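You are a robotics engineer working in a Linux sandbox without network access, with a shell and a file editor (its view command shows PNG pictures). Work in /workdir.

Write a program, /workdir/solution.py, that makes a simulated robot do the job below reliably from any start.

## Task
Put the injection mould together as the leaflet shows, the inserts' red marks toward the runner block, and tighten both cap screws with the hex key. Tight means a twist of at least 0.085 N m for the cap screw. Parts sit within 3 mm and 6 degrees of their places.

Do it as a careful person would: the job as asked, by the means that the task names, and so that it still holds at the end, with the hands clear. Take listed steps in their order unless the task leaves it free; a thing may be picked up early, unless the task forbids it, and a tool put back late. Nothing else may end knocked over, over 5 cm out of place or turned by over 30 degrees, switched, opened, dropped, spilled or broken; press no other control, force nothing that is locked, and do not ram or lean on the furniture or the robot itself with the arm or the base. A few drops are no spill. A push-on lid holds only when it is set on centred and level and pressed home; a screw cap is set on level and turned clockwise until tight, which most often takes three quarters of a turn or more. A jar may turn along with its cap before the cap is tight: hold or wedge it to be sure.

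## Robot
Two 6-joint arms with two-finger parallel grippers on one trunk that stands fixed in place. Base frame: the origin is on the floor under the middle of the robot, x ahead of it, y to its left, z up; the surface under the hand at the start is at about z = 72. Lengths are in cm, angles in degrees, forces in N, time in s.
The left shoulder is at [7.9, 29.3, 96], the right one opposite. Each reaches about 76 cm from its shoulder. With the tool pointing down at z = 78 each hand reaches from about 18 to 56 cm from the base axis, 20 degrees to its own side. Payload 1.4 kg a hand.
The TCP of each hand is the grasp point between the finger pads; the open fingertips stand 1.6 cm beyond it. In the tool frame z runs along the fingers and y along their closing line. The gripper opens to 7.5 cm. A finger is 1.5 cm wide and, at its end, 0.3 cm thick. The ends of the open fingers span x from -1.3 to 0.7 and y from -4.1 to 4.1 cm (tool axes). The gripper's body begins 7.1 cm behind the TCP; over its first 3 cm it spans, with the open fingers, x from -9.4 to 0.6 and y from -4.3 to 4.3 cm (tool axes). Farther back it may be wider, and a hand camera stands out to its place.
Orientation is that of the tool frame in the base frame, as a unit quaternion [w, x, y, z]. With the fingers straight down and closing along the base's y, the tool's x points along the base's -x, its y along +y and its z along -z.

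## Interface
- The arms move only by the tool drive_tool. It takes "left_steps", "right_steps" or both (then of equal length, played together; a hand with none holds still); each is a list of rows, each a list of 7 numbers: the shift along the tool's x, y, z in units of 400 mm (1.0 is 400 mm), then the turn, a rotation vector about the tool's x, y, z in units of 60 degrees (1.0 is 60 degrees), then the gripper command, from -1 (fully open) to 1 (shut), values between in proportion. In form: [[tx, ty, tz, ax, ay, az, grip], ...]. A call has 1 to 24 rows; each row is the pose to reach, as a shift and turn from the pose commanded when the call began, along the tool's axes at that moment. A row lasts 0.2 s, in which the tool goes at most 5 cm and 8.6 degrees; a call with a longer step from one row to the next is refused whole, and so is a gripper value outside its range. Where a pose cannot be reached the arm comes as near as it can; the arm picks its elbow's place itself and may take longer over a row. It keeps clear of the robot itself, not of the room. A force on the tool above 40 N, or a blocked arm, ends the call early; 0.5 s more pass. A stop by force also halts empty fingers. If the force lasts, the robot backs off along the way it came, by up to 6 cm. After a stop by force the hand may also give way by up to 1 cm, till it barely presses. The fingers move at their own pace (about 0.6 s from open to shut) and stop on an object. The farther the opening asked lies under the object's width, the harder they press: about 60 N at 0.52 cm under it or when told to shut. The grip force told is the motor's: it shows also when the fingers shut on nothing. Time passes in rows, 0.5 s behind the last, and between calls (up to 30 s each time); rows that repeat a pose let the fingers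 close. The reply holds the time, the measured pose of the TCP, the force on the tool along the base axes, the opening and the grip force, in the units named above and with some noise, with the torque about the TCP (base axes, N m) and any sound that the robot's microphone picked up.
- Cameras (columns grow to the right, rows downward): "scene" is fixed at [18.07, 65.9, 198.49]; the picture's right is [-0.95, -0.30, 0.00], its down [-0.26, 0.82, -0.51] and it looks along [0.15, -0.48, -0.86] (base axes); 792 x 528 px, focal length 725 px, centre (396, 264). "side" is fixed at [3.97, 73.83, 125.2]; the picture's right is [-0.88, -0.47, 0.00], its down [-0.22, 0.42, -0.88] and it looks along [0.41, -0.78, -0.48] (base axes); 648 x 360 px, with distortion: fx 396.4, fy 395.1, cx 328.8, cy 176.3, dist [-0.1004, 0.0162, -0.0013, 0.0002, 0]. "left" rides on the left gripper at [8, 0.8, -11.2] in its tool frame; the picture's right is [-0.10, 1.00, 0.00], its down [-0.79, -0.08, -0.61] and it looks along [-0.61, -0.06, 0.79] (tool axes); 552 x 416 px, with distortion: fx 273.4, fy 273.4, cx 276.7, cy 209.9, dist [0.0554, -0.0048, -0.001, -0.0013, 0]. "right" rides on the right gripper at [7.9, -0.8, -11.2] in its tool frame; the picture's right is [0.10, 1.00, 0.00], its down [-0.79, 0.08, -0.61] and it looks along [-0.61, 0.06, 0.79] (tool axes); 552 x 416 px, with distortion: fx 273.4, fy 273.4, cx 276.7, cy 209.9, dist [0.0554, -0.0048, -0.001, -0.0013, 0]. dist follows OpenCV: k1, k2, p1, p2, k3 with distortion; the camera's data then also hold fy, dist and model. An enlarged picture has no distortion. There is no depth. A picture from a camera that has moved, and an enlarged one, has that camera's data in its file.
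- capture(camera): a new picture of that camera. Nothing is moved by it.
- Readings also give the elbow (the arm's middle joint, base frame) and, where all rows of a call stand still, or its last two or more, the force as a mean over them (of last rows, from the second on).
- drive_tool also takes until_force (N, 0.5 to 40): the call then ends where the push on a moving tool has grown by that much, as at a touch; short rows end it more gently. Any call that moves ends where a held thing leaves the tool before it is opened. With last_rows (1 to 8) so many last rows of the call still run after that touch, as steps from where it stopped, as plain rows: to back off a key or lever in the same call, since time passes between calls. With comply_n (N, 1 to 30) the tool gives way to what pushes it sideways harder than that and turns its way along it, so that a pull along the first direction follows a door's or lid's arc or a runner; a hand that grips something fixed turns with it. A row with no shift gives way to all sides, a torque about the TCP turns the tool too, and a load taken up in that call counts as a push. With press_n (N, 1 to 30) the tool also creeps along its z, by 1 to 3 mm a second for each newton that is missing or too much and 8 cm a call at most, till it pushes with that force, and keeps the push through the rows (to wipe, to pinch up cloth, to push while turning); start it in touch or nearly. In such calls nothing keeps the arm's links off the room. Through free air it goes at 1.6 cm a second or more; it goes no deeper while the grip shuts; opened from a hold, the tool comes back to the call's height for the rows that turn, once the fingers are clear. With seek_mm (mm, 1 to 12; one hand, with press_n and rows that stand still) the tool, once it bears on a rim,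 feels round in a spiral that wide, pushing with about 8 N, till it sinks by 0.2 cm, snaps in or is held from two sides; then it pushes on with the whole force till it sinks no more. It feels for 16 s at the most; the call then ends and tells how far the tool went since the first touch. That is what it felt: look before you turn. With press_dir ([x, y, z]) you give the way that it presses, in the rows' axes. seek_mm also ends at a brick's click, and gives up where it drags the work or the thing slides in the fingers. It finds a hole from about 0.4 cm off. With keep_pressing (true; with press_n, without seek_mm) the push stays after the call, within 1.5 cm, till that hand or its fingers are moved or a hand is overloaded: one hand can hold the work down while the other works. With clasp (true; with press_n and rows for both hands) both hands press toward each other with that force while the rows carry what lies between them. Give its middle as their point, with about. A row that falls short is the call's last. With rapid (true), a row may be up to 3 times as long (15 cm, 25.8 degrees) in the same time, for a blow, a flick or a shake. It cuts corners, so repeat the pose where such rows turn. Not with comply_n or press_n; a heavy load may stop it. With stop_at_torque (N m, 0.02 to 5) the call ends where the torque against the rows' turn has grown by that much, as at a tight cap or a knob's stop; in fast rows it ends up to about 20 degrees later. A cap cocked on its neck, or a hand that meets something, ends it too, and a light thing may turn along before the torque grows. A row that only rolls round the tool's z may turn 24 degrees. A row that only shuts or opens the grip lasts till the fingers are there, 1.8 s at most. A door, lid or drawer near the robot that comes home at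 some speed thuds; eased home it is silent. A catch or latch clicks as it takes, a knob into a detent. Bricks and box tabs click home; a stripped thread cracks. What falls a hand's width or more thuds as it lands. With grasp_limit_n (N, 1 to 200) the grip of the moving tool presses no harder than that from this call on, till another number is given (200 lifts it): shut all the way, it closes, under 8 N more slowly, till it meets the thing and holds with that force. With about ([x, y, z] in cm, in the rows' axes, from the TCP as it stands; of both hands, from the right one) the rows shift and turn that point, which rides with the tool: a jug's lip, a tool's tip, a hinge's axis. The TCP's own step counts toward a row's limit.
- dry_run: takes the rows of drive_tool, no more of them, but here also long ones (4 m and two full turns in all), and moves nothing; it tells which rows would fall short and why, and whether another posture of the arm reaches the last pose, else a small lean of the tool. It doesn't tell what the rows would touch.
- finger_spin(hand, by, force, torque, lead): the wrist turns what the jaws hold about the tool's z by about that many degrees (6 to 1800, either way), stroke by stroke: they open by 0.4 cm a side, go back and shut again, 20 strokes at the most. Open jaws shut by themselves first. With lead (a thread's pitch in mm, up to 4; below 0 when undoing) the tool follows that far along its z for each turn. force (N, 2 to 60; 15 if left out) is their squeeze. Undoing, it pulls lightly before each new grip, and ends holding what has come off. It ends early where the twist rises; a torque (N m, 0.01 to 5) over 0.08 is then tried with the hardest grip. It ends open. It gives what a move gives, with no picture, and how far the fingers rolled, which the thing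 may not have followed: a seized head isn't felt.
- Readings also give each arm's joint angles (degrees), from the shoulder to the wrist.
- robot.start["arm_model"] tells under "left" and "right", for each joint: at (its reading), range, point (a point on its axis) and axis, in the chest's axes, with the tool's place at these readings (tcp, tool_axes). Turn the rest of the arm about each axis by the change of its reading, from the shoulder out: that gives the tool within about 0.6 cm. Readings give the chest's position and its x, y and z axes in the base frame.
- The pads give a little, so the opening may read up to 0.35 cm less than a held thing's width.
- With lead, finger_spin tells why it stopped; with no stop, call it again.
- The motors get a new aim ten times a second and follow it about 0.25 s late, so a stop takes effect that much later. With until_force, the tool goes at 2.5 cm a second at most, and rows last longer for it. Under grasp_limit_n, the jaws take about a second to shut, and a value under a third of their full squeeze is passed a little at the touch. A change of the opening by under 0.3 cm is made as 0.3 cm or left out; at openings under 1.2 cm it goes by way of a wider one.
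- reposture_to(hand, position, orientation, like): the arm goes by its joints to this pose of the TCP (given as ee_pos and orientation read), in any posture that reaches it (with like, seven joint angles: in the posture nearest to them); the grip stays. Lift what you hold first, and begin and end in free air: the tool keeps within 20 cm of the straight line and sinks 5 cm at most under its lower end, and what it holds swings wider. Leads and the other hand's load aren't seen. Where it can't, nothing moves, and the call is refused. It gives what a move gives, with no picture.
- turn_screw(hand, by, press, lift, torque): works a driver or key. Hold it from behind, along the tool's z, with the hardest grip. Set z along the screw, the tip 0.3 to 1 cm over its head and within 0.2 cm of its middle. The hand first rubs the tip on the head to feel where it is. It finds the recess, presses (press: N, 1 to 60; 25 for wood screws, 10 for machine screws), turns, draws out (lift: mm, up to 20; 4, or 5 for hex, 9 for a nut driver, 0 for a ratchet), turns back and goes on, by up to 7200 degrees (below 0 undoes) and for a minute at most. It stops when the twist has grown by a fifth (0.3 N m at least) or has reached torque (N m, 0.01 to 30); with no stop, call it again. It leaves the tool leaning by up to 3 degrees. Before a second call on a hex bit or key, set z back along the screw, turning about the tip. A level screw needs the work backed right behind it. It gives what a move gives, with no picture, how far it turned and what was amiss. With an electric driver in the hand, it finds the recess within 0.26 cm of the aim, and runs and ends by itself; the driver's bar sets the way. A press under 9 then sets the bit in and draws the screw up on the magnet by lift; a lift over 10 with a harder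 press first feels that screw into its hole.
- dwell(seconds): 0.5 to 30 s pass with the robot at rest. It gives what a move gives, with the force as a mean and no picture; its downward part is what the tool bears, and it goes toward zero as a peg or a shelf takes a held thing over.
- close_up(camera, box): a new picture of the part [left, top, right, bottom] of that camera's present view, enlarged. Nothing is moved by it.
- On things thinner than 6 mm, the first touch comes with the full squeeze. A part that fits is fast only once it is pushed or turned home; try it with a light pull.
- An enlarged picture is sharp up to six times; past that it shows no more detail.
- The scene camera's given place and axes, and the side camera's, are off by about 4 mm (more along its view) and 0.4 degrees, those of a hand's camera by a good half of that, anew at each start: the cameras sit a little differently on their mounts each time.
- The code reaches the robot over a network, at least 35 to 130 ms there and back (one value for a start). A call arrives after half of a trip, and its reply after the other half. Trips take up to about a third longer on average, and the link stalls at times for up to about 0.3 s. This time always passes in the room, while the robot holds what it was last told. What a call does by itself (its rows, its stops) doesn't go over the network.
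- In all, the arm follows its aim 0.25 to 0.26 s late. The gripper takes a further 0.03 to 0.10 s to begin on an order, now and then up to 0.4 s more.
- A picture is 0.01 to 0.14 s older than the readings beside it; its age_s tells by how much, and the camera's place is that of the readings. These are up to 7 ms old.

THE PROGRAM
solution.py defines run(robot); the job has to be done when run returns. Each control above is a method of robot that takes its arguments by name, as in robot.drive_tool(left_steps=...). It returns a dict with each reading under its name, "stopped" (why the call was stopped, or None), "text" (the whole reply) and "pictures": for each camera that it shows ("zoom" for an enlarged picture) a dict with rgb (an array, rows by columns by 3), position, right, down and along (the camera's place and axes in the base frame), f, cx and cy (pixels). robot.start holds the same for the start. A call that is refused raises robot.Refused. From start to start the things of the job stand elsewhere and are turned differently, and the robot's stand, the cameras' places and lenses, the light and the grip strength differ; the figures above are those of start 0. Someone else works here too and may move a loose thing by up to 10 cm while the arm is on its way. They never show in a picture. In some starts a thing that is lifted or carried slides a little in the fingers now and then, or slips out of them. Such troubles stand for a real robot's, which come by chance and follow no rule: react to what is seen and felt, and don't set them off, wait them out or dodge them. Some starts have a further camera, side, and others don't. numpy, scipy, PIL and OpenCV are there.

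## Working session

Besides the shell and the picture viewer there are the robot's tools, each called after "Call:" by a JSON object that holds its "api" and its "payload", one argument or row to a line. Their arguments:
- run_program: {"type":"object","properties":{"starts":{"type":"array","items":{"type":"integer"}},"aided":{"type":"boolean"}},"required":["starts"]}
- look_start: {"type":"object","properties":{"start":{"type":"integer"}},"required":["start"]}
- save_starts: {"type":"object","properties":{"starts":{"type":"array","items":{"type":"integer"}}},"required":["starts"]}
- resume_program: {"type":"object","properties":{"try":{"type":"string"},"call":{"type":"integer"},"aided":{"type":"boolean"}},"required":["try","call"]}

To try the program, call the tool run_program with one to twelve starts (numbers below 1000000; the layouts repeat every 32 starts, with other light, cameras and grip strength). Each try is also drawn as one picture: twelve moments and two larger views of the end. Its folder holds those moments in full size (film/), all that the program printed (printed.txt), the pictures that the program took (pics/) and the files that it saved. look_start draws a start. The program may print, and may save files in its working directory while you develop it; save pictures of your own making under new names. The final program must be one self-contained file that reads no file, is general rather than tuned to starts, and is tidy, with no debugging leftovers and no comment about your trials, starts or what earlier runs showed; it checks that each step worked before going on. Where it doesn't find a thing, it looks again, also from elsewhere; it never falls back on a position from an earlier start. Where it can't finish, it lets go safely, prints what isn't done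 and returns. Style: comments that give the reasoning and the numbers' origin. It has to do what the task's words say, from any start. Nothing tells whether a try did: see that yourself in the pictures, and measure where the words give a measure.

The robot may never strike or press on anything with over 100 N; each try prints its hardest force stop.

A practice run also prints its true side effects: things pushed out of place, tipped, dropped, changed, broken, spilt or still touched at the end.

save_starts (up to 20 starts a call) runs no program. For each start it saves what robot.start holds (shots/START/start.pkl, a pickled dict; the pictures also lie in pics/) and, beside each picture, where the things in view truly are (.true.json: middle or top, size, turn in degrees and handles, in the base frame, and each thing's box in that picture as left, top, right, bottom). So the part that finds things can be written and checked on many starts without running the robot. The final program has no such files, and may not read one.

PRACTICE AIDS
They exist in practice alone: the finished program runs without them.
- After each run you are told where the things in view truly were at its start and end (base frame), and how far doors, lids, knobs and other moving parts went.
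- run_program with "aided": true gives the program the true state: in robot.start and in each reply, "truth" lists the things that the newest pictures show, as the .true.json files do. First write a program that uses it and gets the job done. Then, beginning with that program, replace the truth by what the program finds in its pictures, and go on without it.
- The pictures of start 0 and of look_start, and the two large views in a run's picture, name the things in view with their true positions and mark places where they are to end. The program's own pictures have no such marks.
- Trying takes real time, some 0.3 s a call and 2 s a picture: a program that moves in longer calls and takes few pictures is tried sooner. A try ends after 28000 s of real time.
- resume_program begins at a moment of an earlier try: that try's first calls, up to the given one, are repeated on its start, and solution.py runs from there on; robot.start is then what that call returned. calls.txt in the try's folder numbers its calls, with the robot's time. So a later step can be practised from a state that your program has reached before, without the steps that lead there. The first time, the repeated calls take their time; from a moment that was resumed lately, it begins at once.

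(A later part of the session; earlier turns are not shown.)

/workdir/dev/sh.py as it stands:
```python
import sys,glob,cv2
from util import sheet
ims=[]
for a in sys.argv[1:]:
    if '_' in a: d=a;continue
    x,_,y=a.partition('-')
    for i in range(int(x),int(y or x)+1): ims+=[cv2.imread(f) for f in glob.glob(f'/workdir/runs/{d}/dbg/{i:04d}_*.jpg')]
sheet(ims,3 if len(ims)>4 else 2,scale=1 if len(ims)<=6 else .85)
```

```bash
cd /workdir && cat src/50_bench.py src/30_vision.py
```

```text
# ---------------------------------------------------------------- the bench

PADS = np.array([0, 0, 1.1])       # where the fingers hold things, in the tool's frame
# How a held part may lie off the pose in which it was gripped, about the pads: it can't move along the closing line.
HELD_FAST, SLIPPED = spread(0.06, 0.03, 0.04, 0.5, 1.2, 0.6), spread(0.25, 0.04, 0.3, 1, 7, 1.5)


class Bench:
    def __init__(self, robot):
        self.robot = robot
        self.arms = [Arm(robot, "left"), Arm(robot, "right")]
        self.mat, self.racks, self.bolster = (Body(s(), np.eye(4)) for s in (mat_shape, racks_shape, bolster_shape))
        self.fixtures, self.mat.margin = [self.mat, self.racks, self.bolster], -0.15
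        self.leaflet = Body(leaflet_shape(), np.eye(4))
        self.parts = [Part(kind) for kind in PARTS]
        self.chance = np.random.default_rng(0)
        for arm in self.arms:       # a first guess, till the station has been found: in the middle of the arms' reach
            arm.base = shift(-44, 14, -72.8)

    def other(self, arm):
        return self.arms[arm is self.arms[0]]

    def lying_about(self, *but):
        held = [arm.held for arm in self.arms]
        return [p for p in self.parts if p.T is not None and p not in held and p not in but]

    # ---- moving

    def travel(self, arm, q):
        way = Surroundings(self, arm).route(q) if leeway(q) > 0 else None
        if way is None:
            raise Setback(f"no free way for the {arm.name} arm")
        path = [arm.q]
        for corner in way:
            # Rows of about 3 cm or 7 degrees; a rest at each corner keeps the lagging arm from cutting it.
            n = int(np.abs((corner - path[-1]) / (4, 4, 5, 6, 6, 7)).max()) + 1
            ease = np.linspace(0, 1, n + 3)[1:]
            path += list(path[-1] + np.outer(ease - 0.1 * np.sin(2 * np.pi * ease), corner - path[-1]))
        arm.arrive(path[1:], 2.5)

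    def go(self, arm, T):
        self.park(self.other(arm))
        self.travel(arm, arm.joints(T))
        arm.relax()

    def park(self, arm):
        if np.abs(arm.q - arm.parked).max() > 5:
            self.travel(arm, arm.parked)

    # ---- seeing

    def first(self, kind):
        return self.parts[PARTS.index(kind)]

    def missing(self):
        return [p for p in self.parts if p.T is None]

    def measure_mount(self, arm):
        """The camera sits some millimetres off its given place; the fingertips show where."""
        arm.set_grip(3.2)
        fingers = Body(hand_shape(round(arm.opening, 2)), np.eye(4))
        view = arm.picture(at(arm.tool(), [(0.6, -2.4, 1.6), (0.6, 2.4, 1.6), (0.6, 0, -2.5)]), 0.6)
        view.T, view.hiders = arm.mount, []
        found = align(view, [fingers], spread(0.25, 0.25, 0.35, 0.2, 0.2, 0.2), [], camera=True)[1] > 0.7
        if found:
            arm.mount = view.T
        return found

    def look(self, arm, points=None, border=1.0, but=None):
        """Takes a picture, and sets the arm's pose right by what it shows of the station."""
        covariance, H = arm.camera_doubt()
        view = arm.picture(points, border)
        if arm.held is not None:
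            view.hiders.append(Body(arm.held.shape, inv(arm.mount) @ arm.grasp, margin=0.15))
        # A scrap of the mat's edge in an enlarged picture would mislead more than it tells.
        marks = self.fixtures[points is not None:] + [p for p in self.lying_about(but) if p.fitted and not p.kind.round]
        # The fit searches across the picture; at first the camera may also be rolled farther than it reaches.
        for roll in (0,) if arm.located else (0, -3, 3, -6, 6, -9, 9):
            view.T = arm.camera() @ turn(roll * Z)
            good, share, information = align(view, marks, covariance, self.lying_about(*marks), camera=True)
            view.located = good > 20 and share > 0.45 if arm.located else good > 100 and share > 0.65
            if view.located:
                break
        if view.located:
            arm.correct(view.T, information, covariance, H)
        view.T = arm.camera()
        return view

    def look_at_mould(self, arm):
        """The plate shifts by a millimetre or two on its pillars. This look doesn't go by it, but measures it."""
        plate = self.first(PLATE)
        view = self.look(arm, but=plate)
        if plate.fitted and view.located:
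            self.track(view, plate, spread(0.08, 0.08, 0.001, 0.001, 0.001, 0.3))
        return view

    def in_mould(self, T):
        """A place in the mould, moved along with the plate once that is on."""
        plate = self.first(PLATE)
        return plate.T @ inv(PLATE_SEAT) @ T if plate.fitted else T

    def track(self, view, part, doubt):
        """Sets a part's pose right from a picture. False, and no change, if it isn't about there."""
        before = part.T
        good, share, information = align(view, [part], doubt, self.fixtures + self.lying_about(part))
        if good < 12 or share < 0.5:
            part.T = before
            return False
        part.doubt = np.linalg.inv(np.linalg.inv(doubt) + information / 2)
        return True

    def measure_grasp(self, arm, view, slides=()):
        """Sets the held part's pose in the hand right. False if it isn't seen there any more. A rod that has
        slid along itself fits but for its end: with slides to try (cm), each side of the outline has to fit."""
        part, view.hiders = arm.held, view.hiders[:1]
        gripped, fits, hidden = arm.tool() @ arm.gripped, [], False
        for doubt, slid in [(HELD_FAST, 0), (SLIPPED, 0)] + [(SLIPPED, slid) for slid in slides]:
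            part.T, score = gripped @ shift(0, 0, slid), 0
            if self.track(view, part, carried(doubt, inv(arm.gripped) @ shift(PADS))):
                outline = view.outlines[0]
                score = min(part.match, outline.weakest_side() + 0.6 if slides else 1)
                # A slip that hardly shows would be one along the line of sight, of which a picture tells too little.
                moved = np.linalg.norm(outline.uv - view.project(at(gripped, outline.edges[:, :3])), axis=1).max()
                if doubt is HELD_FAST or moved > 0.2 * view.scale(part.middle()):
                    fits.append((score - 0.12 * (doubt is SLIPPED), doubt is SLIPPED, part.T))
            hidden |= doubt is HELD_FAST and part.seen < 25
            if score > 0.75 or doubt is HELD_FAST and part.seen < 70:
                break
        if fits:
            _, slipped, part.T = max(fits, key=lambda f: f[0])
            arm.grasp = inv(arm.tool()) @ part.T
            if slipped:
                arm.gripped, arm.slipped = arm.grasp, True
        part.T = arm.tool() @ arm.grasp
        return bool(fits) or hidden or part.shape.polished
# ---------------------------------------------------------------- fitting shapes to a picture

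class View:
    """A picture with its lens and the camera's pose T (x right, y down, z along the view)."""

    def __init__(self, picture, T=None):
        self.rgb = np.ascontiguousarray(picture["rgb"])
        self.height, self.width = self.rgb.shape[:2]
        self.f = np.array([picture["f"], picture.get("fy", picture["f"])], float)
        self.centre = np.array([picture["cx"], picture["cy"]], float) - 0.5   # to pixel indices
        self.dist = np.array(picture.get("dist", [0] * 5), float)
        self.T = given_pose(picture) if T is None else T
        self.smooth = cv2.GaussianBlur(self.rgb.astype(np.float32), (0, 0), 0.7)
        grey = self.rgb[::2].mean(2, dtype=np.float32)
        self.grain = 0.3 + 0.6 * float(np.median(np.abs(grey[:, 2:] - grey[:, :-2])))
        self.hiders = []       # bodies that ride with the camera, posed in its axes

    def pixels(self, local):
        x, y = (local[:, :2] / np.maximum(local[:, 2:], 0.5)).T
        k1, k2, p1, p2, _ = self.dist
        r2 = x * x + y * y
        gain = 1 + np.minimum(r2, 3) * (k1 + k2 * np.minimum(r2, 3))
        return np.c_[x * gain + 2 * p1 * x * y + p2 * (r2 + 2 * x * x),
                     y * gain + p1 * (r2 + 2 * y * y) + 2 * p2 * x * y] * self.f + self.centre

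    def project(self, points):
        return self.pixels(at(inv(self.T), np.atleast_2d(points)))

    def inside(self, uv, border=0):
        return ((uv > border) & (uv < np.array([self.width, self.height]) - 1 - border)).all(-1)

    def rays(self, uv):
        K = np.array([[self.f[0], 0, self.centre[0]], [0, self.f[1], self.centre[1]], [0, 0, 1]])
        flat = cv2.undistortPoints(np.asarray(uv, float).reshape(-1, 1, 2), K, self.dist).reshape(-1, 2)
        return unit(np.c_[flat, np.ones(len(flat))] @ self.T[:3, :3].T)

    def on_level(self, uv, z):
        """Where the rays through these pixels meet the level z."""
        rays = self.rays(uv)
        return self.T[:3, 3] + rays * ((z - self.T[2, 3]) / np.minimum(rays[:, 2], -0.02))[:, None]

    def scale(self, point):
        """Pixels per cm at a point."""
        return self.f[0] / max(at(inv(self.T), point)[2], 1.0)

    def hidden(self, points, bodies, own=None):
        """Which points are hidden behind bodies, or behind what rides with the camera."""
        hidden = np.zeros(len(points), bool)
        placed = [(b, b.T) for b in bodies] + [(b, self.T @ b.T) for b in self.hiders]
        rays = unit(points - self.T[:3, 3])
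        for body, T in placed:
            margin = -0.025 if body is own else body.margin
            back = inv(T)
            for solid in body.shape.solids:
                centre = at(T, solid.centre) - self.T[:3, 3]
                near = ~hidden & (centre @ centre - (rays @ centre) ** 2 < (solid.radius + abs(margin)) ** 2)
                if near.any():
                    hidden[near] = solid.hides(at(back, points[near]), at(back, self.T[:3, 3]), margin)
        return hidden

    def sample(self, uv, image=None):
        uv = uv.astype(np.float32)
        return cv2.remap(self.smooth if image is None else image, uv[..., 0], uv[..., 1],
                         cv2.INTER_LINEAR, borderMode=cv2.BORDER_REPLICATE)


def given_pose(picture):
    axes = np.array([picture["right"], picture["down"], picture["along"]], float).T
    u, _, vt = np.linalg.svd(axes)
    return pose(u @ vt, picture["position"])


class Outline:
    """The edge points of one body that a view shows, some four pixels apart."""

    def __init__(self, view, body, others, most=450):
        self.view, self.body, self.swell = view, body, 0.0
        self.edges = body.shape.seen_from(at(inv(body.T), view.T[:3, 3]))
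        self.locate()
        keep = view.inside(self.uv, 3) & (self.local[:, 2] > 1)
        self.spacing = spacing = max(4.0, self.length[keep].sum() / (1.5 * most))
        travelled = np.floor(np.cumsum(np.where(keep, np.minimum(self.length, spacing), 0)) / spacing)
        keep &= np.diff(travelled, prepend=-1) > 0
        self.edges = self.edges[keep]
        if len(self.edges):
            self.edges = self.edges[~view.hidden(at(body.T, self.edges[:, :3]), [body] + others, body)]
        self.locate()
        if len(self.edges) and body.shape.black:
            behind = view.T[:3, 3] + 100 * view.rays(self.uv + self.normal * (1 + 0.03 * view.scale(body.T[:3, 3])))
            self.edges = self.edges[~view.hidden(behind, [body], body)]
            self.locate()

    def locate(self):
        view, E = self.view, self.edges
        self.T = inv(view.T) @ self.body.T
        self.local = at(self.T, E[:, :3])
        self.uv = view.pixels(self.local)
        along = (view.pixels(self.local + 0.01 * E[:, 3:6] @ self.T[:3, :3].T) - self.uv) * 100
        out = view.pixels(self.local + 0.01 * E[:, 6:9] @ self.T[:3, :3].T) - self.uv
        self.length = np.linalg.norm(along, axis=1) * E[:, 10]
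        self.along = unit(along)
        self.normal = np.c_[self.along[:, 1], -self.along[:, 0]]
        self.normal *= np.where((self.normal * out).sum(1) < 0, -1, 1)[:, None]
        self.origin, self.direction = self.uv, self.normal

    def search(self, reach):
        """Finds the picture's edges across each point, to a fraction of a pixel."""
        self.locate()
        steps = np.arange(-reach - 2, reach + 3)
        grid = self.uv[:, None] + steps[:, None] * self.normal[:, None]
        profile = sum(self.view.sample(grid + k * self.along[:, None]) for k in (-1.3, 0, 1.3)) / 3
        slope = (profile[:, 2:] - profile[:, :-2]) / 2
        size = np.sqrt((slope ** 2).mean(2))
        left, mid, right = size[:, :-2], size[:, 1:-1], size[:, 2:]
        self.offsets = steps[2:-2] + 0.5 * (left - right) / np.minimum(left - 2 * mid + right, -1e-6)
        # Shadows and reflections change slowly; a true edge stands out of the grain
        # and is a few per cent of the brightness at least.
        floor = 0.8 * self.view.grain + 0.012 * profile[:, 2:-2].mean(2)
        self.strength = np.where((mid >= left) & (mid > right), np.clip(1 - floor / (mid + 1e-6), 0, 1), 0)
        self.strength *= np.where(slope[:, 1:-1, 1] * self.edges[:, 9:10] < -0.6 * mid, 0.1, 1)

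    def residuals(self, width):
        """Distance (pixels) of each point to its likeliest edge, and the trust in it."""
        self.T = inv(self.view.T) @ self.body.T
        self.local = at(self.T, self.edges[:, :3])
        moved = ((self.view.pixels(self.local) - self.origin) * self.direction).sum(1)
        gaps = self.offsets - moved[:, None] - self.swell
        trust = self.strength / (1 + (gaps / width) ** 2) ** 2
        best = (np.arange(len(gaps)), trust.argmax(1))
        return gaps[best], trust[best]

    def judge(self):
        """Marks the points that lie on an edge. A polished thing that stands shows none against
        the green mat, except at its top; those points are left out."""
        gaps, trust = self.residuals(3.0)
        good = (np.abs(gaps) < 1.3) & (trust > 0.25)
        red, green, blue = self.view.sample((self.uv + 3 * self.normal)[None])[0].T
        heights = at(self.body.T, self.edges[:, :3])[:, 2]
        keep = good | (heights > heights.max() - 1.3) | (green < 0.54 * (red + blue)) | (not self.body.shape.polished)
        self.edges, self.good = self.edges[keep], good[keep]
        self.locate()

    def weakest_side(self):
        """The least share of points on an edge, among those that face one of eight ways."""
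        sides = [self.good[facing].mean() for way in circle(1.0, n=8)[:, :2] for facing in [self.normal @ way > 0.6] if facing.sum() > 5]
        return min(sides, default=0)

    def slopes(self):
        """How a twist of the camera, and one of the body, moves each point across its edge."""
        x, y, z = self.local.T
        nx, ny = (self.direction * self.view.f).T
        g = np.c_[nx / z, ny / z, -(nx * x + ny * y) / z ** 2]
        own = g @ self.T[:3, :3]
        return -np.c_[g, np.cross(self.local, g) * RAD], np.c_[own, np.cross(self.edges[:, :3], own) * RAD]


def edge_response(view, level):
    """The picture's slopes at 1 / level of its size, each cut to a length of about one."""
    small = cv2.resize(view.smooth, None, fx=1 / level, fy=1 / level, interpolation=cv2.INTER_AREA)
    small = cv2.GaussianBlur(np.log(small + 25), (0, 0), 0.8)
    gx, gy = (cv2.Sobel(small, cv2.CV_32F, *d, scale=1 / 8) for d in ((1, 0), (0, 1)))
    channel = (gx * gx + gy * gy).argmax(2)[..., None]
    g = np.dstack([np.take_along_axis(d, channel, 2) for d in (gx, gy)])
    return g / (np.linalg.norm(g, axis=2, keepdims=True) + 0.03)


def best_shift(view, outlines, reach, response=None):
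    """The shift in the picture, up to reach pixels, that lays the outlines best on
    its edges, and the mean response there."""
    level = int(np.clip(round(reach / 12), 1, 4))
    response = edge_response(view, level) if response is None else response
    every = max(1, sum(len(o.uv) for o in outlines) // 250)
    uv, normal, shade = (np.concatenate(v)[::every] for v in zip(*[(o.uv, o.normal, o.edges[:, 9]) for o in outlines]))
    if len(uv) < 6:
        return np.zeros(2), 0.0
    n = int(reach / level) + 1
    padded = np.pad(response, ((n + 1, n + 1), (n + 1, n + 1), (0, 0)))
    total = np.zeros((2 * n + 1, 2 * n + 1), np.float32)
    for (u, v), direction, sign in zip(np.round((uv + 0.5) / level + 0.5).astype(int), normal.astype(np.float32), shade):
        across = padded[v:v + 2 * n + 1, u:u + 2 * n + 1] @ direction
        total += (np.abs(across) if sign == 0 else np.maximum(across * sign, 0)) ** 2
    grid = np.arange(-n, n + 1)
    v, u = np.unravel_index((total * (1 - 0.12 * np.add.outer(grid ** 2, grid ** 2) / n ** 2)).argmax(), total.shape)
    return np.array([u - n, v - n], float) * level, float(total[v, u]) / len(uv)


def fit(views, bodies, mover, expected, tie, others=(), reach=8):
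    """Moves the mover (the one view, or the one body) till the bodies' edges lie on the pictures'.
    Tie is the inverse covariance of its expected pose; others only hide things. Returns what
    the pictures alone say of that pose, as an inverse covariance."""
    for distance in [d for d in (reach, reach // 2) if d > 4] + [4, 3]:
        if distance in (reach, 4):
            outlines = [Outline(v, b, [o for o in list(bodies) + list(others) if o is not b]) for v in views for b in bodies]
            outlines = [o for o in outlines if len(o.edges)]
        for outline in outlines:
            outline.search(distance)
        for width in np.geomspace(0.7 * distance, max(0.8, 0.25 * distance), 4):
            H, g = np.zeros((6, 6)), -tie @ twist(inv(expected) @ mover.T)
            for outline in outlines:
                gaps, trust = outline.residuals(width)
                J = outline.slopes()[0 if mover is outline.view else 1]
                # Neighbours along an edge err together: each counts as a pixel off.
                trust = trust / max(1.0, 0.5 * width) ** 2
                # Light and a shape's small errors move all its edges outward or inward alike. That is taken
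                # out, or a pin that looks 0.1 mm too thick would seem 2 mm too near.
                share = trust / (trust.sum() + (0.25 + 0.006 * outline.view.scale(outline.body.T[:3, 3])) ** -2)
                gaps = gaps + outline.swell
                outline.swell = share @ gaps
                trusted = (J - share @ J).T * trust
                H += trusted @ J
                g += trusted @ gaps
            mover.T = mover.T @ from_twist(np.linalg.solve(H + tie, g))
    for body in bodies:
        body.seen, body.match, body.length = 0, 0.0, 0.0
    for outline in outlines:
        outline.judge()
        outline.body.seen, outline.body.match = len(outline.good), float(outline.good.mean())
        outline.body.length = len(outline.good) * outline.spacing / outline.view.scale(outline.body.T[:3, 3])
    for view in views:
        view.outlines = [o for o in outlines if o.view is view]
    return H


def align(view, bodies, covariance, others, camera=False):
    """Fits the camera (with camera=True) to bodies of known place, or else the one body
    given, from a guess that is uncertain by this covariance. Returns the number of edge
    points that found their edge, their share, and what the picture tells of the camera."""
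    mover = view if camera else bodies[0]
    outlines = [Outline(view, b, [o for o in bodies + others if o is not b]) for b in bodies]
    outlines = [o for o in outlines if len(o.edges)]
    if sum(len(o.edges) for o in outlines) < 10:
        return 0, 0.0, None
    J = np.concatenate([o.slopes()[0 if camera else 1] for o in outlines])
    reach = 4 + 2.5 * np.sqrt(((J @ covariance) * J).sum(1).max())     # pixels, two and a half sigmas
    expected, tie = mover.T, np.linalg.inv(covariance)
    if reach > 10:
        gaps = np.concatenate([o.normal for o in outlines]) @ best_shift(view, outlines, min(reach, 140))[0]
        mover.T = expected @ from_twist(np.linalg.solve(J.T @ J / 20 + tie, J.T @ gaps / 20))
    information = fit([view], bodies, mover, expected, tie, others, int(min(reach, 14)))
    good = sum(b.seen * b.match for b in bodies)
    return good, good / max(1, sum(b.seen for b in bodies)), information
```

```bash
cd /workdir && cat src/70_job.py src/25_kinds.py
```

```text
# ---------------------------------------------------------------- the job

# The leaflet's steps: the kind of part, its place, and the heights over that at which it can catch on the way in.
STEPS = ([(BRASS, shift(0, 0, 0.5), [1.1]), (RUNNER, pose(rot(90 * Z), (0, 0, POCKET_FLOOR)), [2.3, 1.2])]
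         + [(INSERT, pose(rot(90 * side * Z), (0, 3.6 * side, POCKET_FLOOR)), [1.2]) for side in (-1, 1)]
         + [(CORE, shift(*hole, 2.6), [1.2]) for hole in CORE_HOLES]
         + [(PILLAR, shift(*hole, 0.6), [2.2]) for hole in PILLAR_HOLES]
         + [(PLATE, PLATE_SEAT, [2.2])]
         + [(SCREW, shift(*hole, SCREW_START + SCREW.drop), [PLATE_TOP - SCREW_START - SCREW.drop]) for hole in SCREW_HOLES]
         + [(BUSH, shift(0, 0, INSERT_TOP), [1.4]), (RING, shift(0, 0, PLATE_TOP), [1.4])])


def get_ready(bench):
    """Finds the station, measures each hand's camera against the plain mat, and looks the table over."""
    find_station(bench)
    for arm in bench.arms[::-1]:
        for count in range(6):
            if look_toward(bench, np.array([-6.0, 15 * arm.side, 0]), 2.5 * count, [arm]):
                measured = bench.measure_mount(arm)
                if bench.look(arm).located and measured:
                    break
        if not arm.located:
            raise Setback(f"the {arm.name} hand's camera doesn't make out the station")
    search(bench, lambda: not bench.missing(), np.zeros(3))


def open_hand(bench, arm, opening):
    """Leaves the hand empty, open and clear. What it holds isn't let fall, but lowered onto what is under it."""
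    with suppress(Setback):
        if arm.held is not None:
            skin = at(arm.tool() @ arm.grasp, arm.held.kind.skin)
            arm.follow(arm.line(raised(arm.tool(), (support(bench, skin) - skin[:, 2]).max()), 0.6))
            arm.held.T = arm.tool() @ arm.grasp
    arm.held = None
    with suppress(Setback):
        arm.set_grip(opening)
        if min(Surroundings(bench, arm).room(arm.q, arm.opening)) < 2.5:
            rise(arm)


def free_hand(bench, move):
    """Tells whether the hand, in getting free, laid its part down in good order."""
    if move.arm.held is not None:
        try:
            rise(move.arm)
            put_aside(bench, move)
            return True
        except Setback as setback:
            print(setback)
    open_hand(bench, move.arm, max(move.opening))
    return False


def seen_in_mould(bench, part, goal):
    """Looks from another side whether a part is in its place after all, or has stuck on its way in."""
    arm = look_toward(bench, at(goal, part.kind.middle), 2.5, bench.arms)
    if arm is None or not bench.look_at_mould(arm).located:
        return False
    goal = bench.in_mould(goal)
    part.T, points, fits = None, at(goal, part.kind.points), []
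    view = bench.look(arm, np.r_[points, points + 2 * Z], 1.5)
    for height in (0, 0.6, 1.2, 1.8):
        part.T = raised(goal, height)
        if seen_seated(bench, view, part, goal, spread(0.05, 0.05, 0.3, 2, 2, 2)) and part.match > 0.65:
            fits.append((part.match - 0.06 * height, part.T))
    if fits:
        part.T = max(fits, key=lambda f: f[0])[1]
    return bool(fits)


def find_again(bench, kind, near):
    search(bench, lambda: all(p.kind is not kind for p in bench.missing()), near * (1, 1, 0))


def recover(bench, part, move):
    """After a setback: frees the hand, and finds out anew where the part is."""
    if free_hand(bench, move):
        return
    near, goal = part.middle(), raised(move.end, -part.kind.drop)
    if move.last and part.kind is not KEY and norm(near - at(goal, part.kind.middle)) < 4 and seen_in_mould(bench, part, goal):
        return
    part.T, part.lost = None, True
    detect(bench, move.arm, bench.look(move.arm), 0.76)
    find_again(bench, part.kind, near)


def lies_at(part, goal):
    """Whether a part is at this pose, as closely as the task asks."""
    return any(norm(off[:3]) < 0.3 and norm(off[3:] * (1, 1, not part.kind.round)) < 6
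               for off in map(twist, inv(goal) @ part.T @ part.kind.turns))


def bring(bench, kind, goal, finish):
    """Carries a part of this kind to the goal, by way of the mat if it needs another hand
    or grasp. finish(move) sets it down there. Returns the part."""
    def loose():
        return [p for p in bench.lying_about() if p.kind is kind and not p.fitted]
    shunned, doubted = [], False
    for _ in range(12):
        if not loose() and not search(bench, loose, goal[:3, 3]):
            raise Setback(f"no {kind.name} is to be found")
        plans = [(moves, p) for p in loose() for moves in [plan_moves(bench, p, goal, shunned)] if moves]
        if not plans and doubted:
            raise Setback(f"the {kind.name} is out of reach")
        if not plans:       # it may have been seen wrongly
            part, doubted = loose()[0], True
            near, part.T, part.lost = part.middle(), None, True
            find_again(bench, kind, near)
            continue
        (move, *_), part = min(plans, key=lambda plan: len(plan[0]))
        try:
            take(bench, part, move)
            if move.last:
                finish(move)
                return part
            lay_down(bench, move)
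            shunned = []
        except Setback as setback:
            print(setback)
            shunned.append((move.arm, move.grasp))
            recover(bench, part, move)
            if part.T is not None and lies_at(part, raised(goal, -kind.drop)):
                return part
    raise Setback(f"the {kind.name} couldn't be brought to its place")


def assemble(bench, kind, goal, rims):
    part = bring(bench, kind, goal, lambda move: fit_in(bench, move, rims))
    # It stands level on its seat; only its play sideways is taken from the pictures.
    goal = raised(goal, -kind.drop)
    off = min(map(twist, inv(goal) @ part.T @ kind.turns), key=norm)
    part.T, part.fitted = goal @ from_twist(off * (1, 1, 0, 0, 0, 1)), True


def key_on_rests(bench):
    """Sees to it that the key lies on its rests, and returns its pose there."""
    key = bench.first(KEY)
    if key.T is None:
        search(bench, lambda: key.T is not None, KEY_HOME[:3, 3])
    if key.T is None or (np.abs(twist(inv(KEY_HOME) @ key.T)) > (0.9, 0.5, 1.0, 8, 10, 12)).any():
        bring(bench, KEY, KEY_HOME, lambda move: lay_down(bench, move))
    return KEY_HOME @ from_twist(twist(inv(KEY_HOME) @ key.T) * (1, 0, 1, 0, 1, 0))


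def tighten(bench, screw):
    """Tightens a screw with the key. Having rolled in the jaws, the key has to be taken anew from its rests
    for more work. The screw is tight once its flats show that it has stayed behind the turning hand."""
    arm, key, unrolled = bench.arms[1], bench.first(KEY), None
    stroke = finger_stroke(bench, arm, screw)
    grasp = max(WORKING_GRASPS, key=lambda g: min(arm.joints(KEY_HOME @ g.G)[2], 55))      # the first with the elbow well bent
    for count in range(9):
        move = Move(arm, grasp, key_on_rests(bench), KEY_HOME, (1.9, 1.9), True)
        flats = look_into(bench, arm, screw, stroke[(len(stroke) // 2 + 7 * count) % len(stroke)])
        if flats is None:
            continue
        if unrolled is not None and 7 < (flats - unrolled) % 60 < 45:
            return
        try:
            unrolled = None
            take(bench, key, move)
            unrolled = work_key(bench, arm, screw, flats)
            lay_down(bench, move)
        except Setback as setback:
            print(setback)
            recover(bench, key, move)
    raise Setback("a cap screw couldn't be tightened")


def work_plan(bench):
    """The job's steps in their order: what each is called, what does it, and whether later ones depend on it."""
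    steps = [("looking the table over", lambda: get_ready(bench), True)]
    for step in STEPS:
        if step[0] is BUSH:
            steps.append(("running the cap screws down", lambda: run_down(bench), True))
        steps.append((f"fitting a {step[0].name}", functools.partial(assemble, bench, *step), True))
    steps += [("tightening a cap screw", functools.partial(tighten, bench, p), False) for p in bench.parts if p.kind is SCREW]
    return steps + [("laying the hex key on its rests", lambda: key_on_rests(bench), False)]


def work_through(bench, steps):
    undone = []
    while steps:
        name, step, needed = steps.pop(0)
        try:
            step()
        except Exception as trouble:      # whatever it was, the hands have to be left empty and clear
            print(trouble)
            undone.append(name)
            for arm in bench.arms:
                open_hand(bench, arm, min(arm.opening + 1.2, 7.5))
            if needed:
                break
    for arm in bench.arms:
        with suppress(Setback):
            bench.park(arm)
    undone += [name for name, _, _ in steps]
    print("Not done: " + "; ".join(undone) if undone else "The mould is together, and both cap screws are tight.")


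def run(robot):
    bench = Bench(robot)
    work_through(bench, work_plan(bench))
# ---------------------------------------------------------------- how each kind is held and laid down

class Grasp:
    """A tool pose G in a part's frame: the point `pad` of the tool meets the part's axis at
    `height`. A lean above 0 lowers the gripper's body, one below 0 its camera. Cost weighs
    the grasp in a plan, and `mould` is what is added for fitting the part with it."""

    def __init__(self, width, height, pad=(0, 0, 1.1), yaw=0, lean=0, cost=0.0, mould=None, about=np.eye(4)):
        self.G = about @ pose(rot(yaw * Z) @ rot(lean * Y) @ DOWN, height * Z) @ inv(shift(pad))
        self.width, self.cost = width, cost
        self.mould = (lean / 14) ** 2 if mould is None else mould


NEVER = 1e3
OFF_MIDDLE = 4      # the cost of taking a rod near its end, as it has to be where something lies beside its middle


class Kind:
    """Turns are the moves that leave the part as it was; rests the ways in which it can be laid
    down, and falls further ones in which it may be found; homes its places in the racks. Drop is
    how far over its seat it is let go, where the fingers can't follow it all the way."""

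    def __init__(self, name, shape, turns, grasps, weight, rests=(np.eye(4),), falls=(), homes=(), drop=0.0):
        self.name, self.shape, self.grasps, self.weight, self.rests, self.homes = name, shape, grasps, weight, rests, homes
        self.turns, self.drop = np.array(turns), drop
        self.round = len(turns) > 4
        corners = np.concatenate([s.corners for s in shape.solids])
        self.middle = (corners.min(0) + corners.max(0)) / 2
        self.radius = np.linalg.norm(corners - self.middle, axis=1).max()
        self.skin = np.concatenate([np.linspace(a, b, int(norm(b - a) / 0.3) + 2) for s in shape.solids
                                    for a, b in s.corners[ConvexHull(s.corners).simplices[:, :2]]])
        self.points = np.r_[corners[::1 + len(corners) // 50], shape.edges[::30, :3], self.skin[::1 + len(self.skin) // 23]]
        self.lies, self.fallen = self.turned(rests), self.turned(falls)
        self.ups = np.concatenate([(rest @ self.turns)[:, 2, :3] for rest in (*rests, *falls)])

    def turned(self, rests):
        """Every way of lying so on a level top, in turns that move no point by over 0.45 cm."""
        lies = []
        for rest in rests:
            alike = np.isclose((rest @ self.turns)[:, 2, :3], rest[2, :3], atol=0.01).all(1).sum()
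            count = 1 if alike > 4 else max(int(14 * self.radius), 30) // alike
            lies += [turn(360 / alike * k / count * Z) @ rest for k in range(count)]
        return np.reshape(lies, (-1, 4, 4))


def about_axis(count):
    return [turn(360 * k / count * Z) for k in range(count)]


def lying(radius, length, slope=0.0):
    """A rod laid down, its foot toward +x."""
    return shift(0, 0, radius) @ turn((slope - 90) * Y) @ shift(0, 0, -length / 2)


def leaning(radius, length, slopes=(22, 42, 62)):
    """A rod that has fallen against something."""
    return [shift(0, 0, length / 2 * np.sin(abs(slope) * RAD)) @ lying(radius * np.cos(slope * RAD), length, slope) for slope in slopes]


def rod_grasps(radius, middle, top=None, yaw=0, cost=0.0):
    """For a rod that lies: the fingers' lowest corner reaches to 0.1 cm over the table. The hand can lean
    50 degrees toward the camera's side before it meets the table. Taken so at its top, the rod can be
    stood up by leaning the hand the other way for the rest of the quarter turn."""
    grasps = []
    for way, slant in itertools.product((1, -1), (-50, -42, -35, -18, 0, 18, 35)):
        lean, down = slant + 90 * way, (-np.sin(slant * RAD), np.cos(slant * RAD))
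        corner = 0.6 if slant < 0 else -0.5
        x = (corner - (radius - 0.1) * down[0]) * min(1.0, abs(slant) / 50)
        pad = x, 0, 1.6 - (radius - 0.1 - (corner - x) * down[0]) / down[1]
        stands = top is not None and 0 < lean < 60
        grasps.append(Grasp(2 * radius, top if stands else middle, pad, yaw, lean, cost, 4 + abs(lean - 48) / 8 if stands else NEVER))
    return grasps


def pin_kind(name, radius, length, chamfer, depth, weight, holes=()):
    """Depth is how far the fingers reach down a pin that stands."""
    standing = [Grasp(2 * radius, length - depth + 0.5, lean=lean) for lean in (0, 12, 25, -15, -30, -45)]
    flip = turn_about(length / 2 * Z, rot(180 * Y))
    return Kind(name, pin_shape(radius, length, chamfer), about_axis(24) + [flip @ S for S in about_axis(24)],
                standing + rod_grasps(radius, length / 2, length - 0.45) + rod_grasps(radius, length - 0.5, cost=OFF_MIDDLE), weight,
                [np.eye(4), lying(radius, length)], leaning(radius, length), [shift(*hole, HOLE_FLOOR) for hole in holes])


def block_grasps(*size):
    """Across each pair of faces and from all round, the pads 0.7 cm from the middle toward the
    hand: so the fingertips stay clear of the table, and of the bolster when the block is home."""
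    grasps = []
    for R, lean in itertools.product([rot(90 * k * Z) for k in range(4)] + [rot(90 * X), rot(-90 * X)], range(-180, 180, 15)):
        toward = R @ rot(lean * Y) @ Z
        pad = np.minimum(np.array(size) / 2 - 0.5, 0.7) * np.clip(toward / 0.7, -1, 1) ** 3 + size[2] / 2 * Z
        grasps.append(Grasp(np.abs(R[:, 1]) @ size, 0, lean=lean, mould=(lean / 10) ** 2, about=pose(R, pad)))
    return grasps


def on_sides(half, axis):
    return [shift(0, 0, half) @ turn(90 * way * axis) @ shift(0, 0, -1.2) for way in (1, -1)]


def upside_down(height):
    return shift(0, 0, height) @ turn(180 * Y)


LEANS = (0, 15, -15, -28, -40, -46, -51)
# Weights (N) are those of steel, brass and copper of these sizes; the plate's is from the sag that it causes.
BRASS = pin_kind("brass sprue pin", 0.4, 3.4, 0.1, 1.0, 0.15, PIN_RACK_HOLES)
CORE = pin_kind("core pin", 0.4, 2.6, 0.1, 0.9, 0.1)
PILLAR = pin_kind("guide pillar", 0.6, 5.6, 0.15, 1.8, 0.5, PILLAR_RACK_HOLES)
PILLAR.shape.polished = True
RUNNER = Kind("runner block", runner_shape(), about_axis(2), block_grasps(2.2, 4.2, 2.4), 1.8,
              [np.eye(4), on_sides(1.1, Y)[0]], [upside_down(2.4), on_sides(2.1, X)[0]])
INSERT = Kind("cavity insert", insert_shape(), about_axis(1), block_grasps(4.2, 4.2, 2.4), 3.2,
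              [np.eye(4), *on_sides(2.1, Y)], [upside_down(2.4), *on_sides(2.1, X)])
PLATE = Kind("mould plate", plate_shape(), about_axis(2),
             [Grasp(5.6, 0.75 + abs(lean) / 200, yaw=90, lean=lean) for lean in LEANS], 4.3)
SCREW = Kind("cap screw", screw_shape(), about_axis(24),
             rod_grasps(0.5, 3.4, 3.4) + [Grasp(1.0, 3.4, (0, 0, 1.35), lean=lean) for lean in (0, 15, -15)]
             + rod_grasps(0.3, 2.0, cost=OFF_MIDDLE) + rod_grasps(0.3, 0.8, cost=OFF_MIDDLE), 0.1,
             [lying(0.39, 3.7, 4.8)], leaning(0.3, 3.7), drop=0.6)
BUSH = Kind("sprue bush", bush_shape(), about_axis(24), [Grasp(2.6, 2.2, lean=lean) for lean in LEANS], 0.6,
            homes=[shift(-7.5, -30.5, SCREW_RACK_TOP - 1.4)])
RING = Kind("locating ring", ring_shape(), about_axis(24),
            [Grasp(4.8, 0.7 + abs(lean) / 200, lean=lean) for lean in LEANS], 1.0)
KEY_HOME = pose(np.array([X, Z, -Y]).T, (-0.67, -24.23, 1.57))
# A key that has fallen may lean on something with either end, or be rolled: its short arm hangs from a rest, or lies on one.
KEY_FALLS = ([T @ turn(90 * way * Z) for T in leaning(0.27, KEY_LENGTH, (-28, -11, 11, 28)) for way in (1, -1)]
             + [shift(0, 0, lift) @ lying(0.27, KEY_LENGTH) @ turn(roll * way * Z) for roll, lift in ((114, 1.3), (66, 0)) for way in (1, -1)])
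KEY = Kind("hex key", key_shape(), about_axis(1), rod_grasps(0.27, 5.8, yaw=90) + rod_grasps(0.27, 2.5, yaw=90, cost=OFF_MIDDLE), 0.25,
           [lying(0.27, KEY_LENGTH) @ turn(90 * way * Z) for way in (1, -1)], KEY_FALLS, [KEY_HOME])
# For work the key is taken on its rests with the hand leaning about 30 degrees, and stood up by leaning it the other
# way. Rolled toward the robot, the hand reaches rests that are farther off, and its body still clears the mat.
WORKING_GRASPS = [Grasp(0.55, 4.7, (0, 0, 1.2), yaw, lean) for yaw, lean in ((-75, -58), (-70, -62), (-65, -62), (-62, -66))]
PARTS = [BRASS, RUNNER] + [INSERT] * 2 + [CORE] * 4 + [PILLAR] * 4 + [PLATE] + [SCREW] * 2 + [BUSH, RING, KEY]


class Part(Body):
    """T is None while it isn't known where the part is; doubt is T's covariance."""

    def __init__(self, kind, T=None):
        super().__init__(kind.shape, T)
        self.kind, self.doubt = kind, spread(0.1, 0.1, 0.05, 1, 1, 1)
        self.fitted = self.lost = False
        self.only_view = None      # the one picture that it was found in, where that leaves its pose in doubt

    def middle(self):
        return at(self.T, self.kind.middle)

    def points(self):
        return at(self.T, self.kind.points)

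    def has_fallen(self):
        return (self.kind.ups @ self.T[2, :3]).argmax() >= len(self.kind.rests) * len(self.kind.turns)
```

```bash
cd /workdir && ./p dev/sh.py 042_start5 90 93 167 168 217 218 569 680; ls runs/042_start5 | head; grep -v -e certainty -e '^follow' runs/042_start5/printed.txt | cut -c1-220 | head -120
```

```text
calls.txt
cp_20.pkl
cp_21.pkl
dbg
film
film.png
log.txt
moves.pkl
pics
printed.txt
 ["the fingers didn't close on the hex key", "the hex key didn't stay as it was laid", "the hex key isn't held as it should be", "the hex key isn't held as it should be", "the hex key isn't held as it should be", "the he
```

View /tmp/a.png

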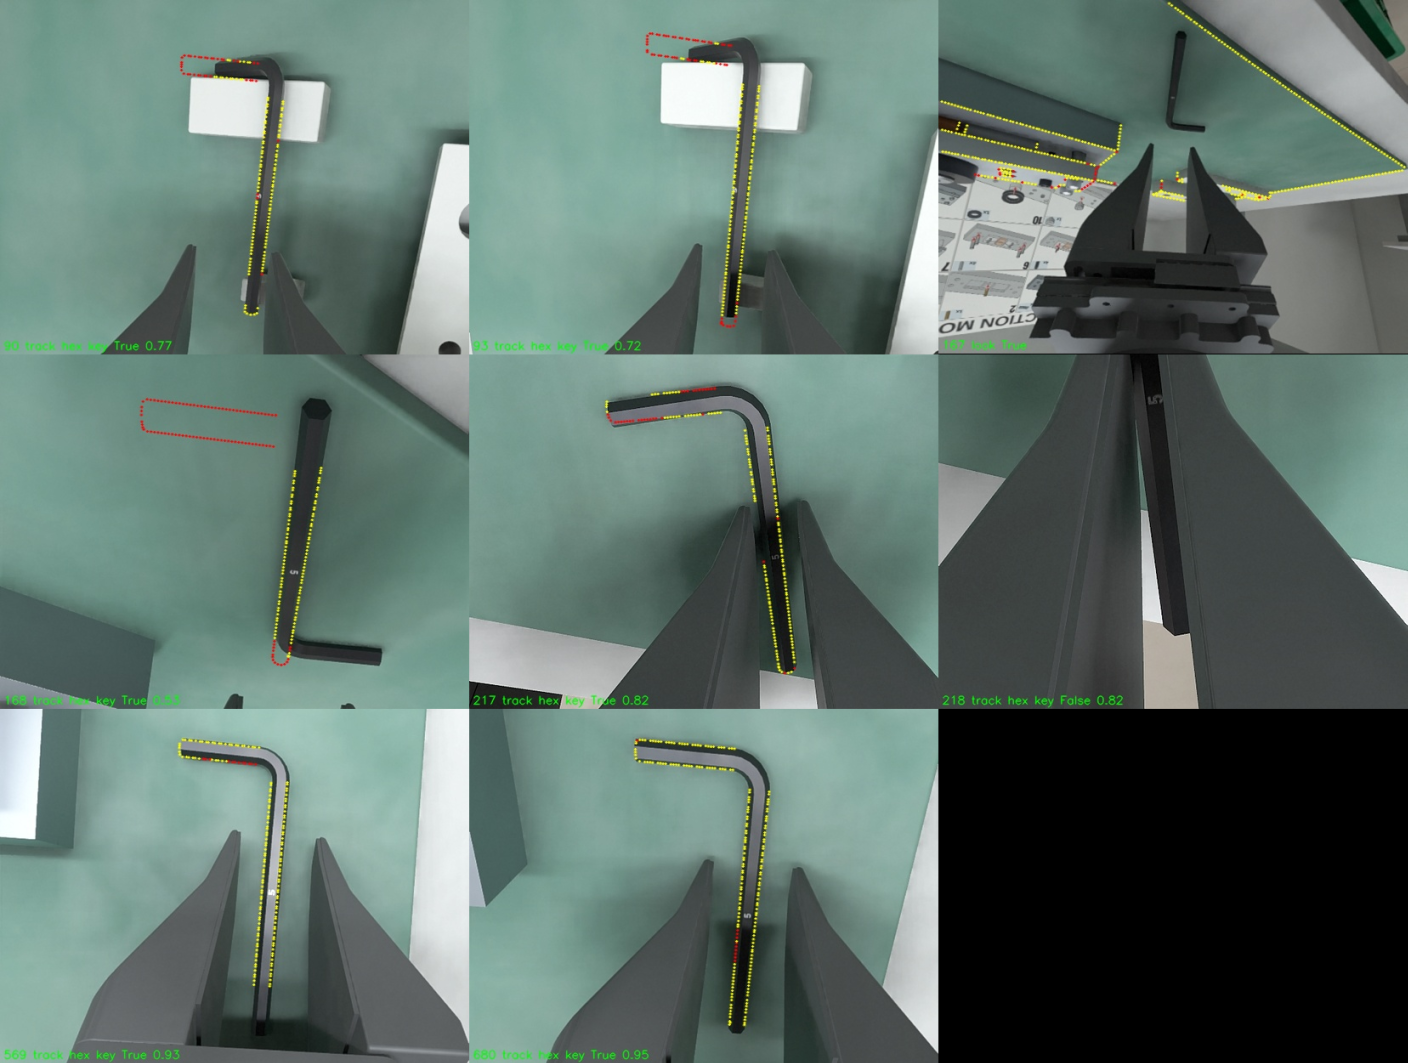

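```bash
cd /workdir && grep -v -e certainty -e 'follow' runs/042_start5/log.txt | grep -v -e ' look #' | cut -c1-200 | sed -n 1,110p
```

```text
=== STEP 20 tightening a cap screw t 2163.1 call 1523 cpu 1
> search
    TEXT 1525 right joints allow a turn about the tool's z of: [100.0, -140.0]
    TEXT 1527 taken
  track #2 hex key True 0.74/229 [ 0.65  0.49  0.05 -1.07 -1.29 -1.02]
  track #3 hex key True 0.99/196 [ 0.11  0.09 -0.22  0.91 -2.11 -3.61]
  track #4 hex key True 0.99/195 [-0.05  0.07  0.03  0.72  0.7   0.02]
  track #5 hex key True 0.78/123 [ 0.16 -0.01 -0.14  0.17 -2.21 -0.03]
  track #6 hex key True 0.82/234 [ 0.05  0.06  0.01  0.09  0.02 -0.92]
  track #7 hex key True 0.82/120 [ 0.2   0.58 -0.09  7.18 -2.95 -1.57]
  track #8 hex key True 0.71/231 [ 0.09 -0.13  0.02 -1.49  0.13  0.16]
  track #9 hex key True 0.99/145 [ 0.05 -0.37  0.05 -4.78  0.12 -0.32]
  track #10 hex key True 0.78/180 [ 0.01  0.12  0.05  0.67  0.29 -0.72]
> second_look hex key
  track #12 hex key True 0.99/171 [-0.01  0.   -0.01 -0.03 -0.01 -0.04]
  track #13 hex key True 0.86/191 [-0.    0.11 -0.15 -0.02 -0.08 -0.07]
  track #14 hex key False 0.47/197 [0. 0. 0. 0. 0. 0.]
  track #15 hex key True 0.53/205 [ 0.   -0.   -0.    0.03 -0.01 -0.01]
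  track #16 hex key True 0.66/228 [-0. -0. -0.  0. -0. -0.]
  track #17 hex key True 0.71/206 [-0.01 -0.    0.    0.01  0.02 -0.  ]
  track #18 hex key False 0.36/157 [0. 0. 0. 0. 0. 0.]
  track #19 hex key False 0.42/183 [0. 0. 0. 0. 0. 0.]
  track #20 hex key False 0.29/238 [0. 0. 0. 0. 0. 0.]
  track #21 hex key False 0.37/227 [0. 0. 0. 0. 0. 0.]
  track #22 hex key True 0.93/103 [-0.    0.    0.   -0.04  0.02 -0.  ]
  track #23 hex key False 0.38/127 [0. 0. 0. 0. 0. 0.]
  track #25 hex key True 0.99/167 [-0.01  0.   -0.   -0.03 -0.01 -0.05]
  track #26 hex key True 0.85/189 [-0.    0.11 -0.16 -0.02 -0.07 -0.12]
  track #27 hex key False 0.48/202 [0. 0. 0. 0. 0. 0.]
  track #28 hex key True 0.52/203 [ 0.    0.    0.    0.02 -0.05  0.  ]
  track #29 hex key True 0.67/226 [-0.    0.    0.    0.03  0.04 -0.  ]
  track #30 hex key True 0.70/204 [ 0.01 -0.01 -0.   -0.07 -0.05 -0.  ]
  track #31 hex key True 0.78/103 [-0.01 -0.01 -0.01 -0.68  1.95 -0.  ]
  track #32 hex key False 0.27/124 [0. 0. 0. 0. 0. 0.]
  track #33 hex key False 0.45/157 [0. 0. 0. 0. 0. 0.]
  track #34 hex key False 0.40/181 [0. 0. 0. 0. 0. 0.]
  track #35 hex key False 0.29/248 [0. 0. 0. 0. 0. 0.]
  track #36 hex key False 0.39/216 [0. 0. 0. 0. 0. 0.]
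  track #38 hex key True 0.99/182 [-0.    0.   -0.01 -0.06 -0.04  0.01]
  track #39 hex key True 0.87/191 [-0.02  0.11 -0.15  0.01 -0.03  0.1 ]
  track #40 hex key False 0.48/201 [0. 0. 0. 0. 0. 0.]
  track #41 hex key True 0.51/207 [ 0.    0.   -0.    0.03  0.05  0.05]
  track #42 hex key True 0.64/180 [0.   0.01 0.01 0.02 0.02 0.  ]
  track #43 hex key True 0.70/183 [ 0.08 -0.12  0.04 -0.55 -0.47 -0.  ]
  track #44 hex key False 0.37/156 [0. 0. 0. 0. 0. 0.]
  track #45 hex key False 0.41/180 [0. 0. 0. 0. 0. 0.]
  track #46 hex key False 0.34/250 [0. 0. 0. 0. 0. 0.]
  track #47 hex key False 0.41/216 [0. 0. 0. 0. 0. 0.]
  track #48 hex key True 0.93/99 [ 0.    0.    0.   -0.03 -0.03  0.  ]
  track #49 hex key False 0.38/126 [0. 0. 0. 0. 0. 0.]
  track #51 hex key True 0.74/276 [ 0.36  0.7   0.09 -0.59 -1.18 -1.33]
  track #52 hex key True 0.92/236 [-0.29 -0.04 -0.02 -0.95  3.29 -2.73]
  track #53 hex key True 0.92/236 [-0.08  0.06  0.05  0.56  1.03 -0.19]
  track #54 hex key True 0.83/172 [ 0.14 -0.2  -0.14 -2.64 -1.31 -0.05]
  track #55 hex key True 0.82/238 [ 0.    0.07 -0.    0.53  0.41 -0.72]
  track #56 hex key True 0.90/194 [-0.11  0.08  0.02  0.76  0.81 -0.03]
  track #57 hex key True 0.88/235 [ 0.04  0.04 -0.05 -0.08  0.01 -0.61]
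  track #58 hex key True 0.84/198 [-0.23  0.14  0.07  1.79  2.8   0.66]
  track #59 hex key True 0.86/228 [-0.06  0.15 -0.05  1.02  0.91 -0.8 ]
  track #60 hex key True 0.95/131 [ 0.18  0.05 -0.09  0.09 -1.73 -0.44]
  track #61 hex key True 0.93/226 [ 0.06  0.01  0.   -0.15 -0.01 -0.32]
  track #62 hex key True 0.74/246 [-0.02 -0.07 -0.04 -0.39 -0.03  0.22]
  track #63 hex key True 0.74/246 [-0.01 -0.02  0.   -0.08  0.13  0.16]
  track #64 hex key True 0.85/213 [-0.17 -0.02  0.24 -1.81  1.8  -1.04]
  track #65 hex key True 0.82/190 [-0.   -0.1  -0.02 -0.23 -0.42  1.03]
  track #66 hex key True 0.85/202 [-0.2   0.08 -0.01  1.04  2.12  0.49]
  track #67 hex key True 0.85/201 [-0.06  0.05 -0.02  0.58  0.52  0.11]
  track #68 hex key True 0.83/205 [-0.09  0.1   0.13  1.22  1.19  0.08]
  track #69 hex key True 0.84/200 [-0.   -0.02 -0.04 -0.13 -0.11  0.09]
  track #70 hex key True 0.89/189 [ 0.2   0.07  0.04  0.11 -1.7  -0.43]
  track #71 hex key True 0.89/189 [-0.   -0.01 -0.01 -0.12 -0.03 -0.02]
  track #72 hex key True 0.83/188 [ 0.18 -0.35 -0.22 -3.53 -1.87  0.55]
  track #73 hex key True 0.83/185 [ 0.07 -0.16 -0.07 -1.46 -1.02  0.48]
  track #74 hex key True 0.68/231 [ 0.11  0.03  0.15  0.07 -0.52 -0.02]
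  track #75 hex key True 0.69/231 [-0.   -0.01  0.   -0.05  0.03  0.01]
> second_look hex key
  track #77 hex key True 0.80/189 [-0.19 -0.12  0.02 -1.3   1.77  0.01]
  track #78 hex key False 0.40/188 [0. 0. 0. 0. 0. 0.]
  track #79 hex key True 0.89/189 [-0.    0.   -0.01 -0.01  0.01  0.  ]
  track #80 hex key True 0.87/194 [ 0.01  0.01 -0.01  0.11 -0.08  0.01]
  track #81 hex key True 0.65/235 [ 0.   -0.   -0.    0.   -0.01 -0.  ]
  track #82 hex key True 0.72/189 [-0.  0.  0. -0.  0. -0.]
  track #83 hex key True 0.75/226 [ 0.    0.01 -0.   -0.02  0.    0.  ]
  track #84 hex key True 0.71/191 [-0.    0.    0.   -0.01  0.   -0.  ]
  track #85 hex key False 0.50/201 [0. 0. 0. 0. 0. 0.]
  track #86 hex key True 0.85/187 [-0.45 -0.22 -0.05 -0.84  1.77  0.03]
  track #87 hex key False 0.20/157 [0. 0. 0. 0. 0. 0.]
  track #88 hex key False 0.36/162 [0. 0. 0. 0. 0. 0.]
PLAN hex key [  1.34 -30.52   2.38] [('right', 19, 29, (2.34, 1.74), array([ -0.67, -24.23,   1.57]), 'skew')]
> take hex key
  track #90 hex key True 0.77/166 [-0.14 -0.79 -0.32 -7.19  1.76  1.72]
  track #91 hex key True 0.68/177 [-0.13  0.06 -0.08  0.79  1.73 -0.05]
  track #92 hex key True 0.72/184 [-0.03  0.03  0.19 -0.16 -0.   -0.1 ]
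  track #93 hex key True 0.72/205 [ 0.01  0.   -0.07 -0.15  0.07 -0.14]
PRINT the fingers didn't close on the hex key
> recover hex key
  track #95 hex key True 0.76/133 [ 0.07 -0.1  -0.07 -0.24  0.35  0.53]
  track #96 hex key True 0.76/176 [-0.    0.01 -0.02  0.11  0.   -0.26]
  track #97 hex key True 0.82/122 [-0.13 -0.13  0.16  1.7   3.96  0.77]
  track #98 hex key True 0.82/165 [ 0.06 -0.03 -0.02 -0.55 -0.51 -0.16]
  track #99 hex key True 0.93/98 [-0.29  0.26  0.05  4.32  2.97 -1.04]
  track #100 hex key True 0.62/180 [ 0.17 -0.27  0.05 -4.35 -1.57 -0.13]
  track #101 hex key True 0.60/122 [ 0.01  0.12 -0.34  2.63  0.01  0.44]
  track #102 hex key True 0.73/181 [-0.01 -0.13  0.2  -1.61  1.7   0.2 ]
  track #103 hex key True 0.94/88 [ 0.06  0.06 -0.13  0.58 -1.27 -0.08]
  track #104 hex key True 0.87/141 [ 0.06 -0.13  0.04 -0.23  0.18  1.37]
  track #105 hex key True 0.95/129 [-0.13 -0.19  0.35 -1.61  1.48  0.29]
  track #106 hex key True 0.89/140 [ 0.11 -0.05  0.01  0.05 -0.03  0.68]
  track #107 hex key True 0.93/136 [ 0.05 -0.03  0.03  0.63 -0.52  0.56]
  track #108 hex key True 0.95/132 [ 0.06  0.04  0.05  0.38  0.03 -0.08]
```

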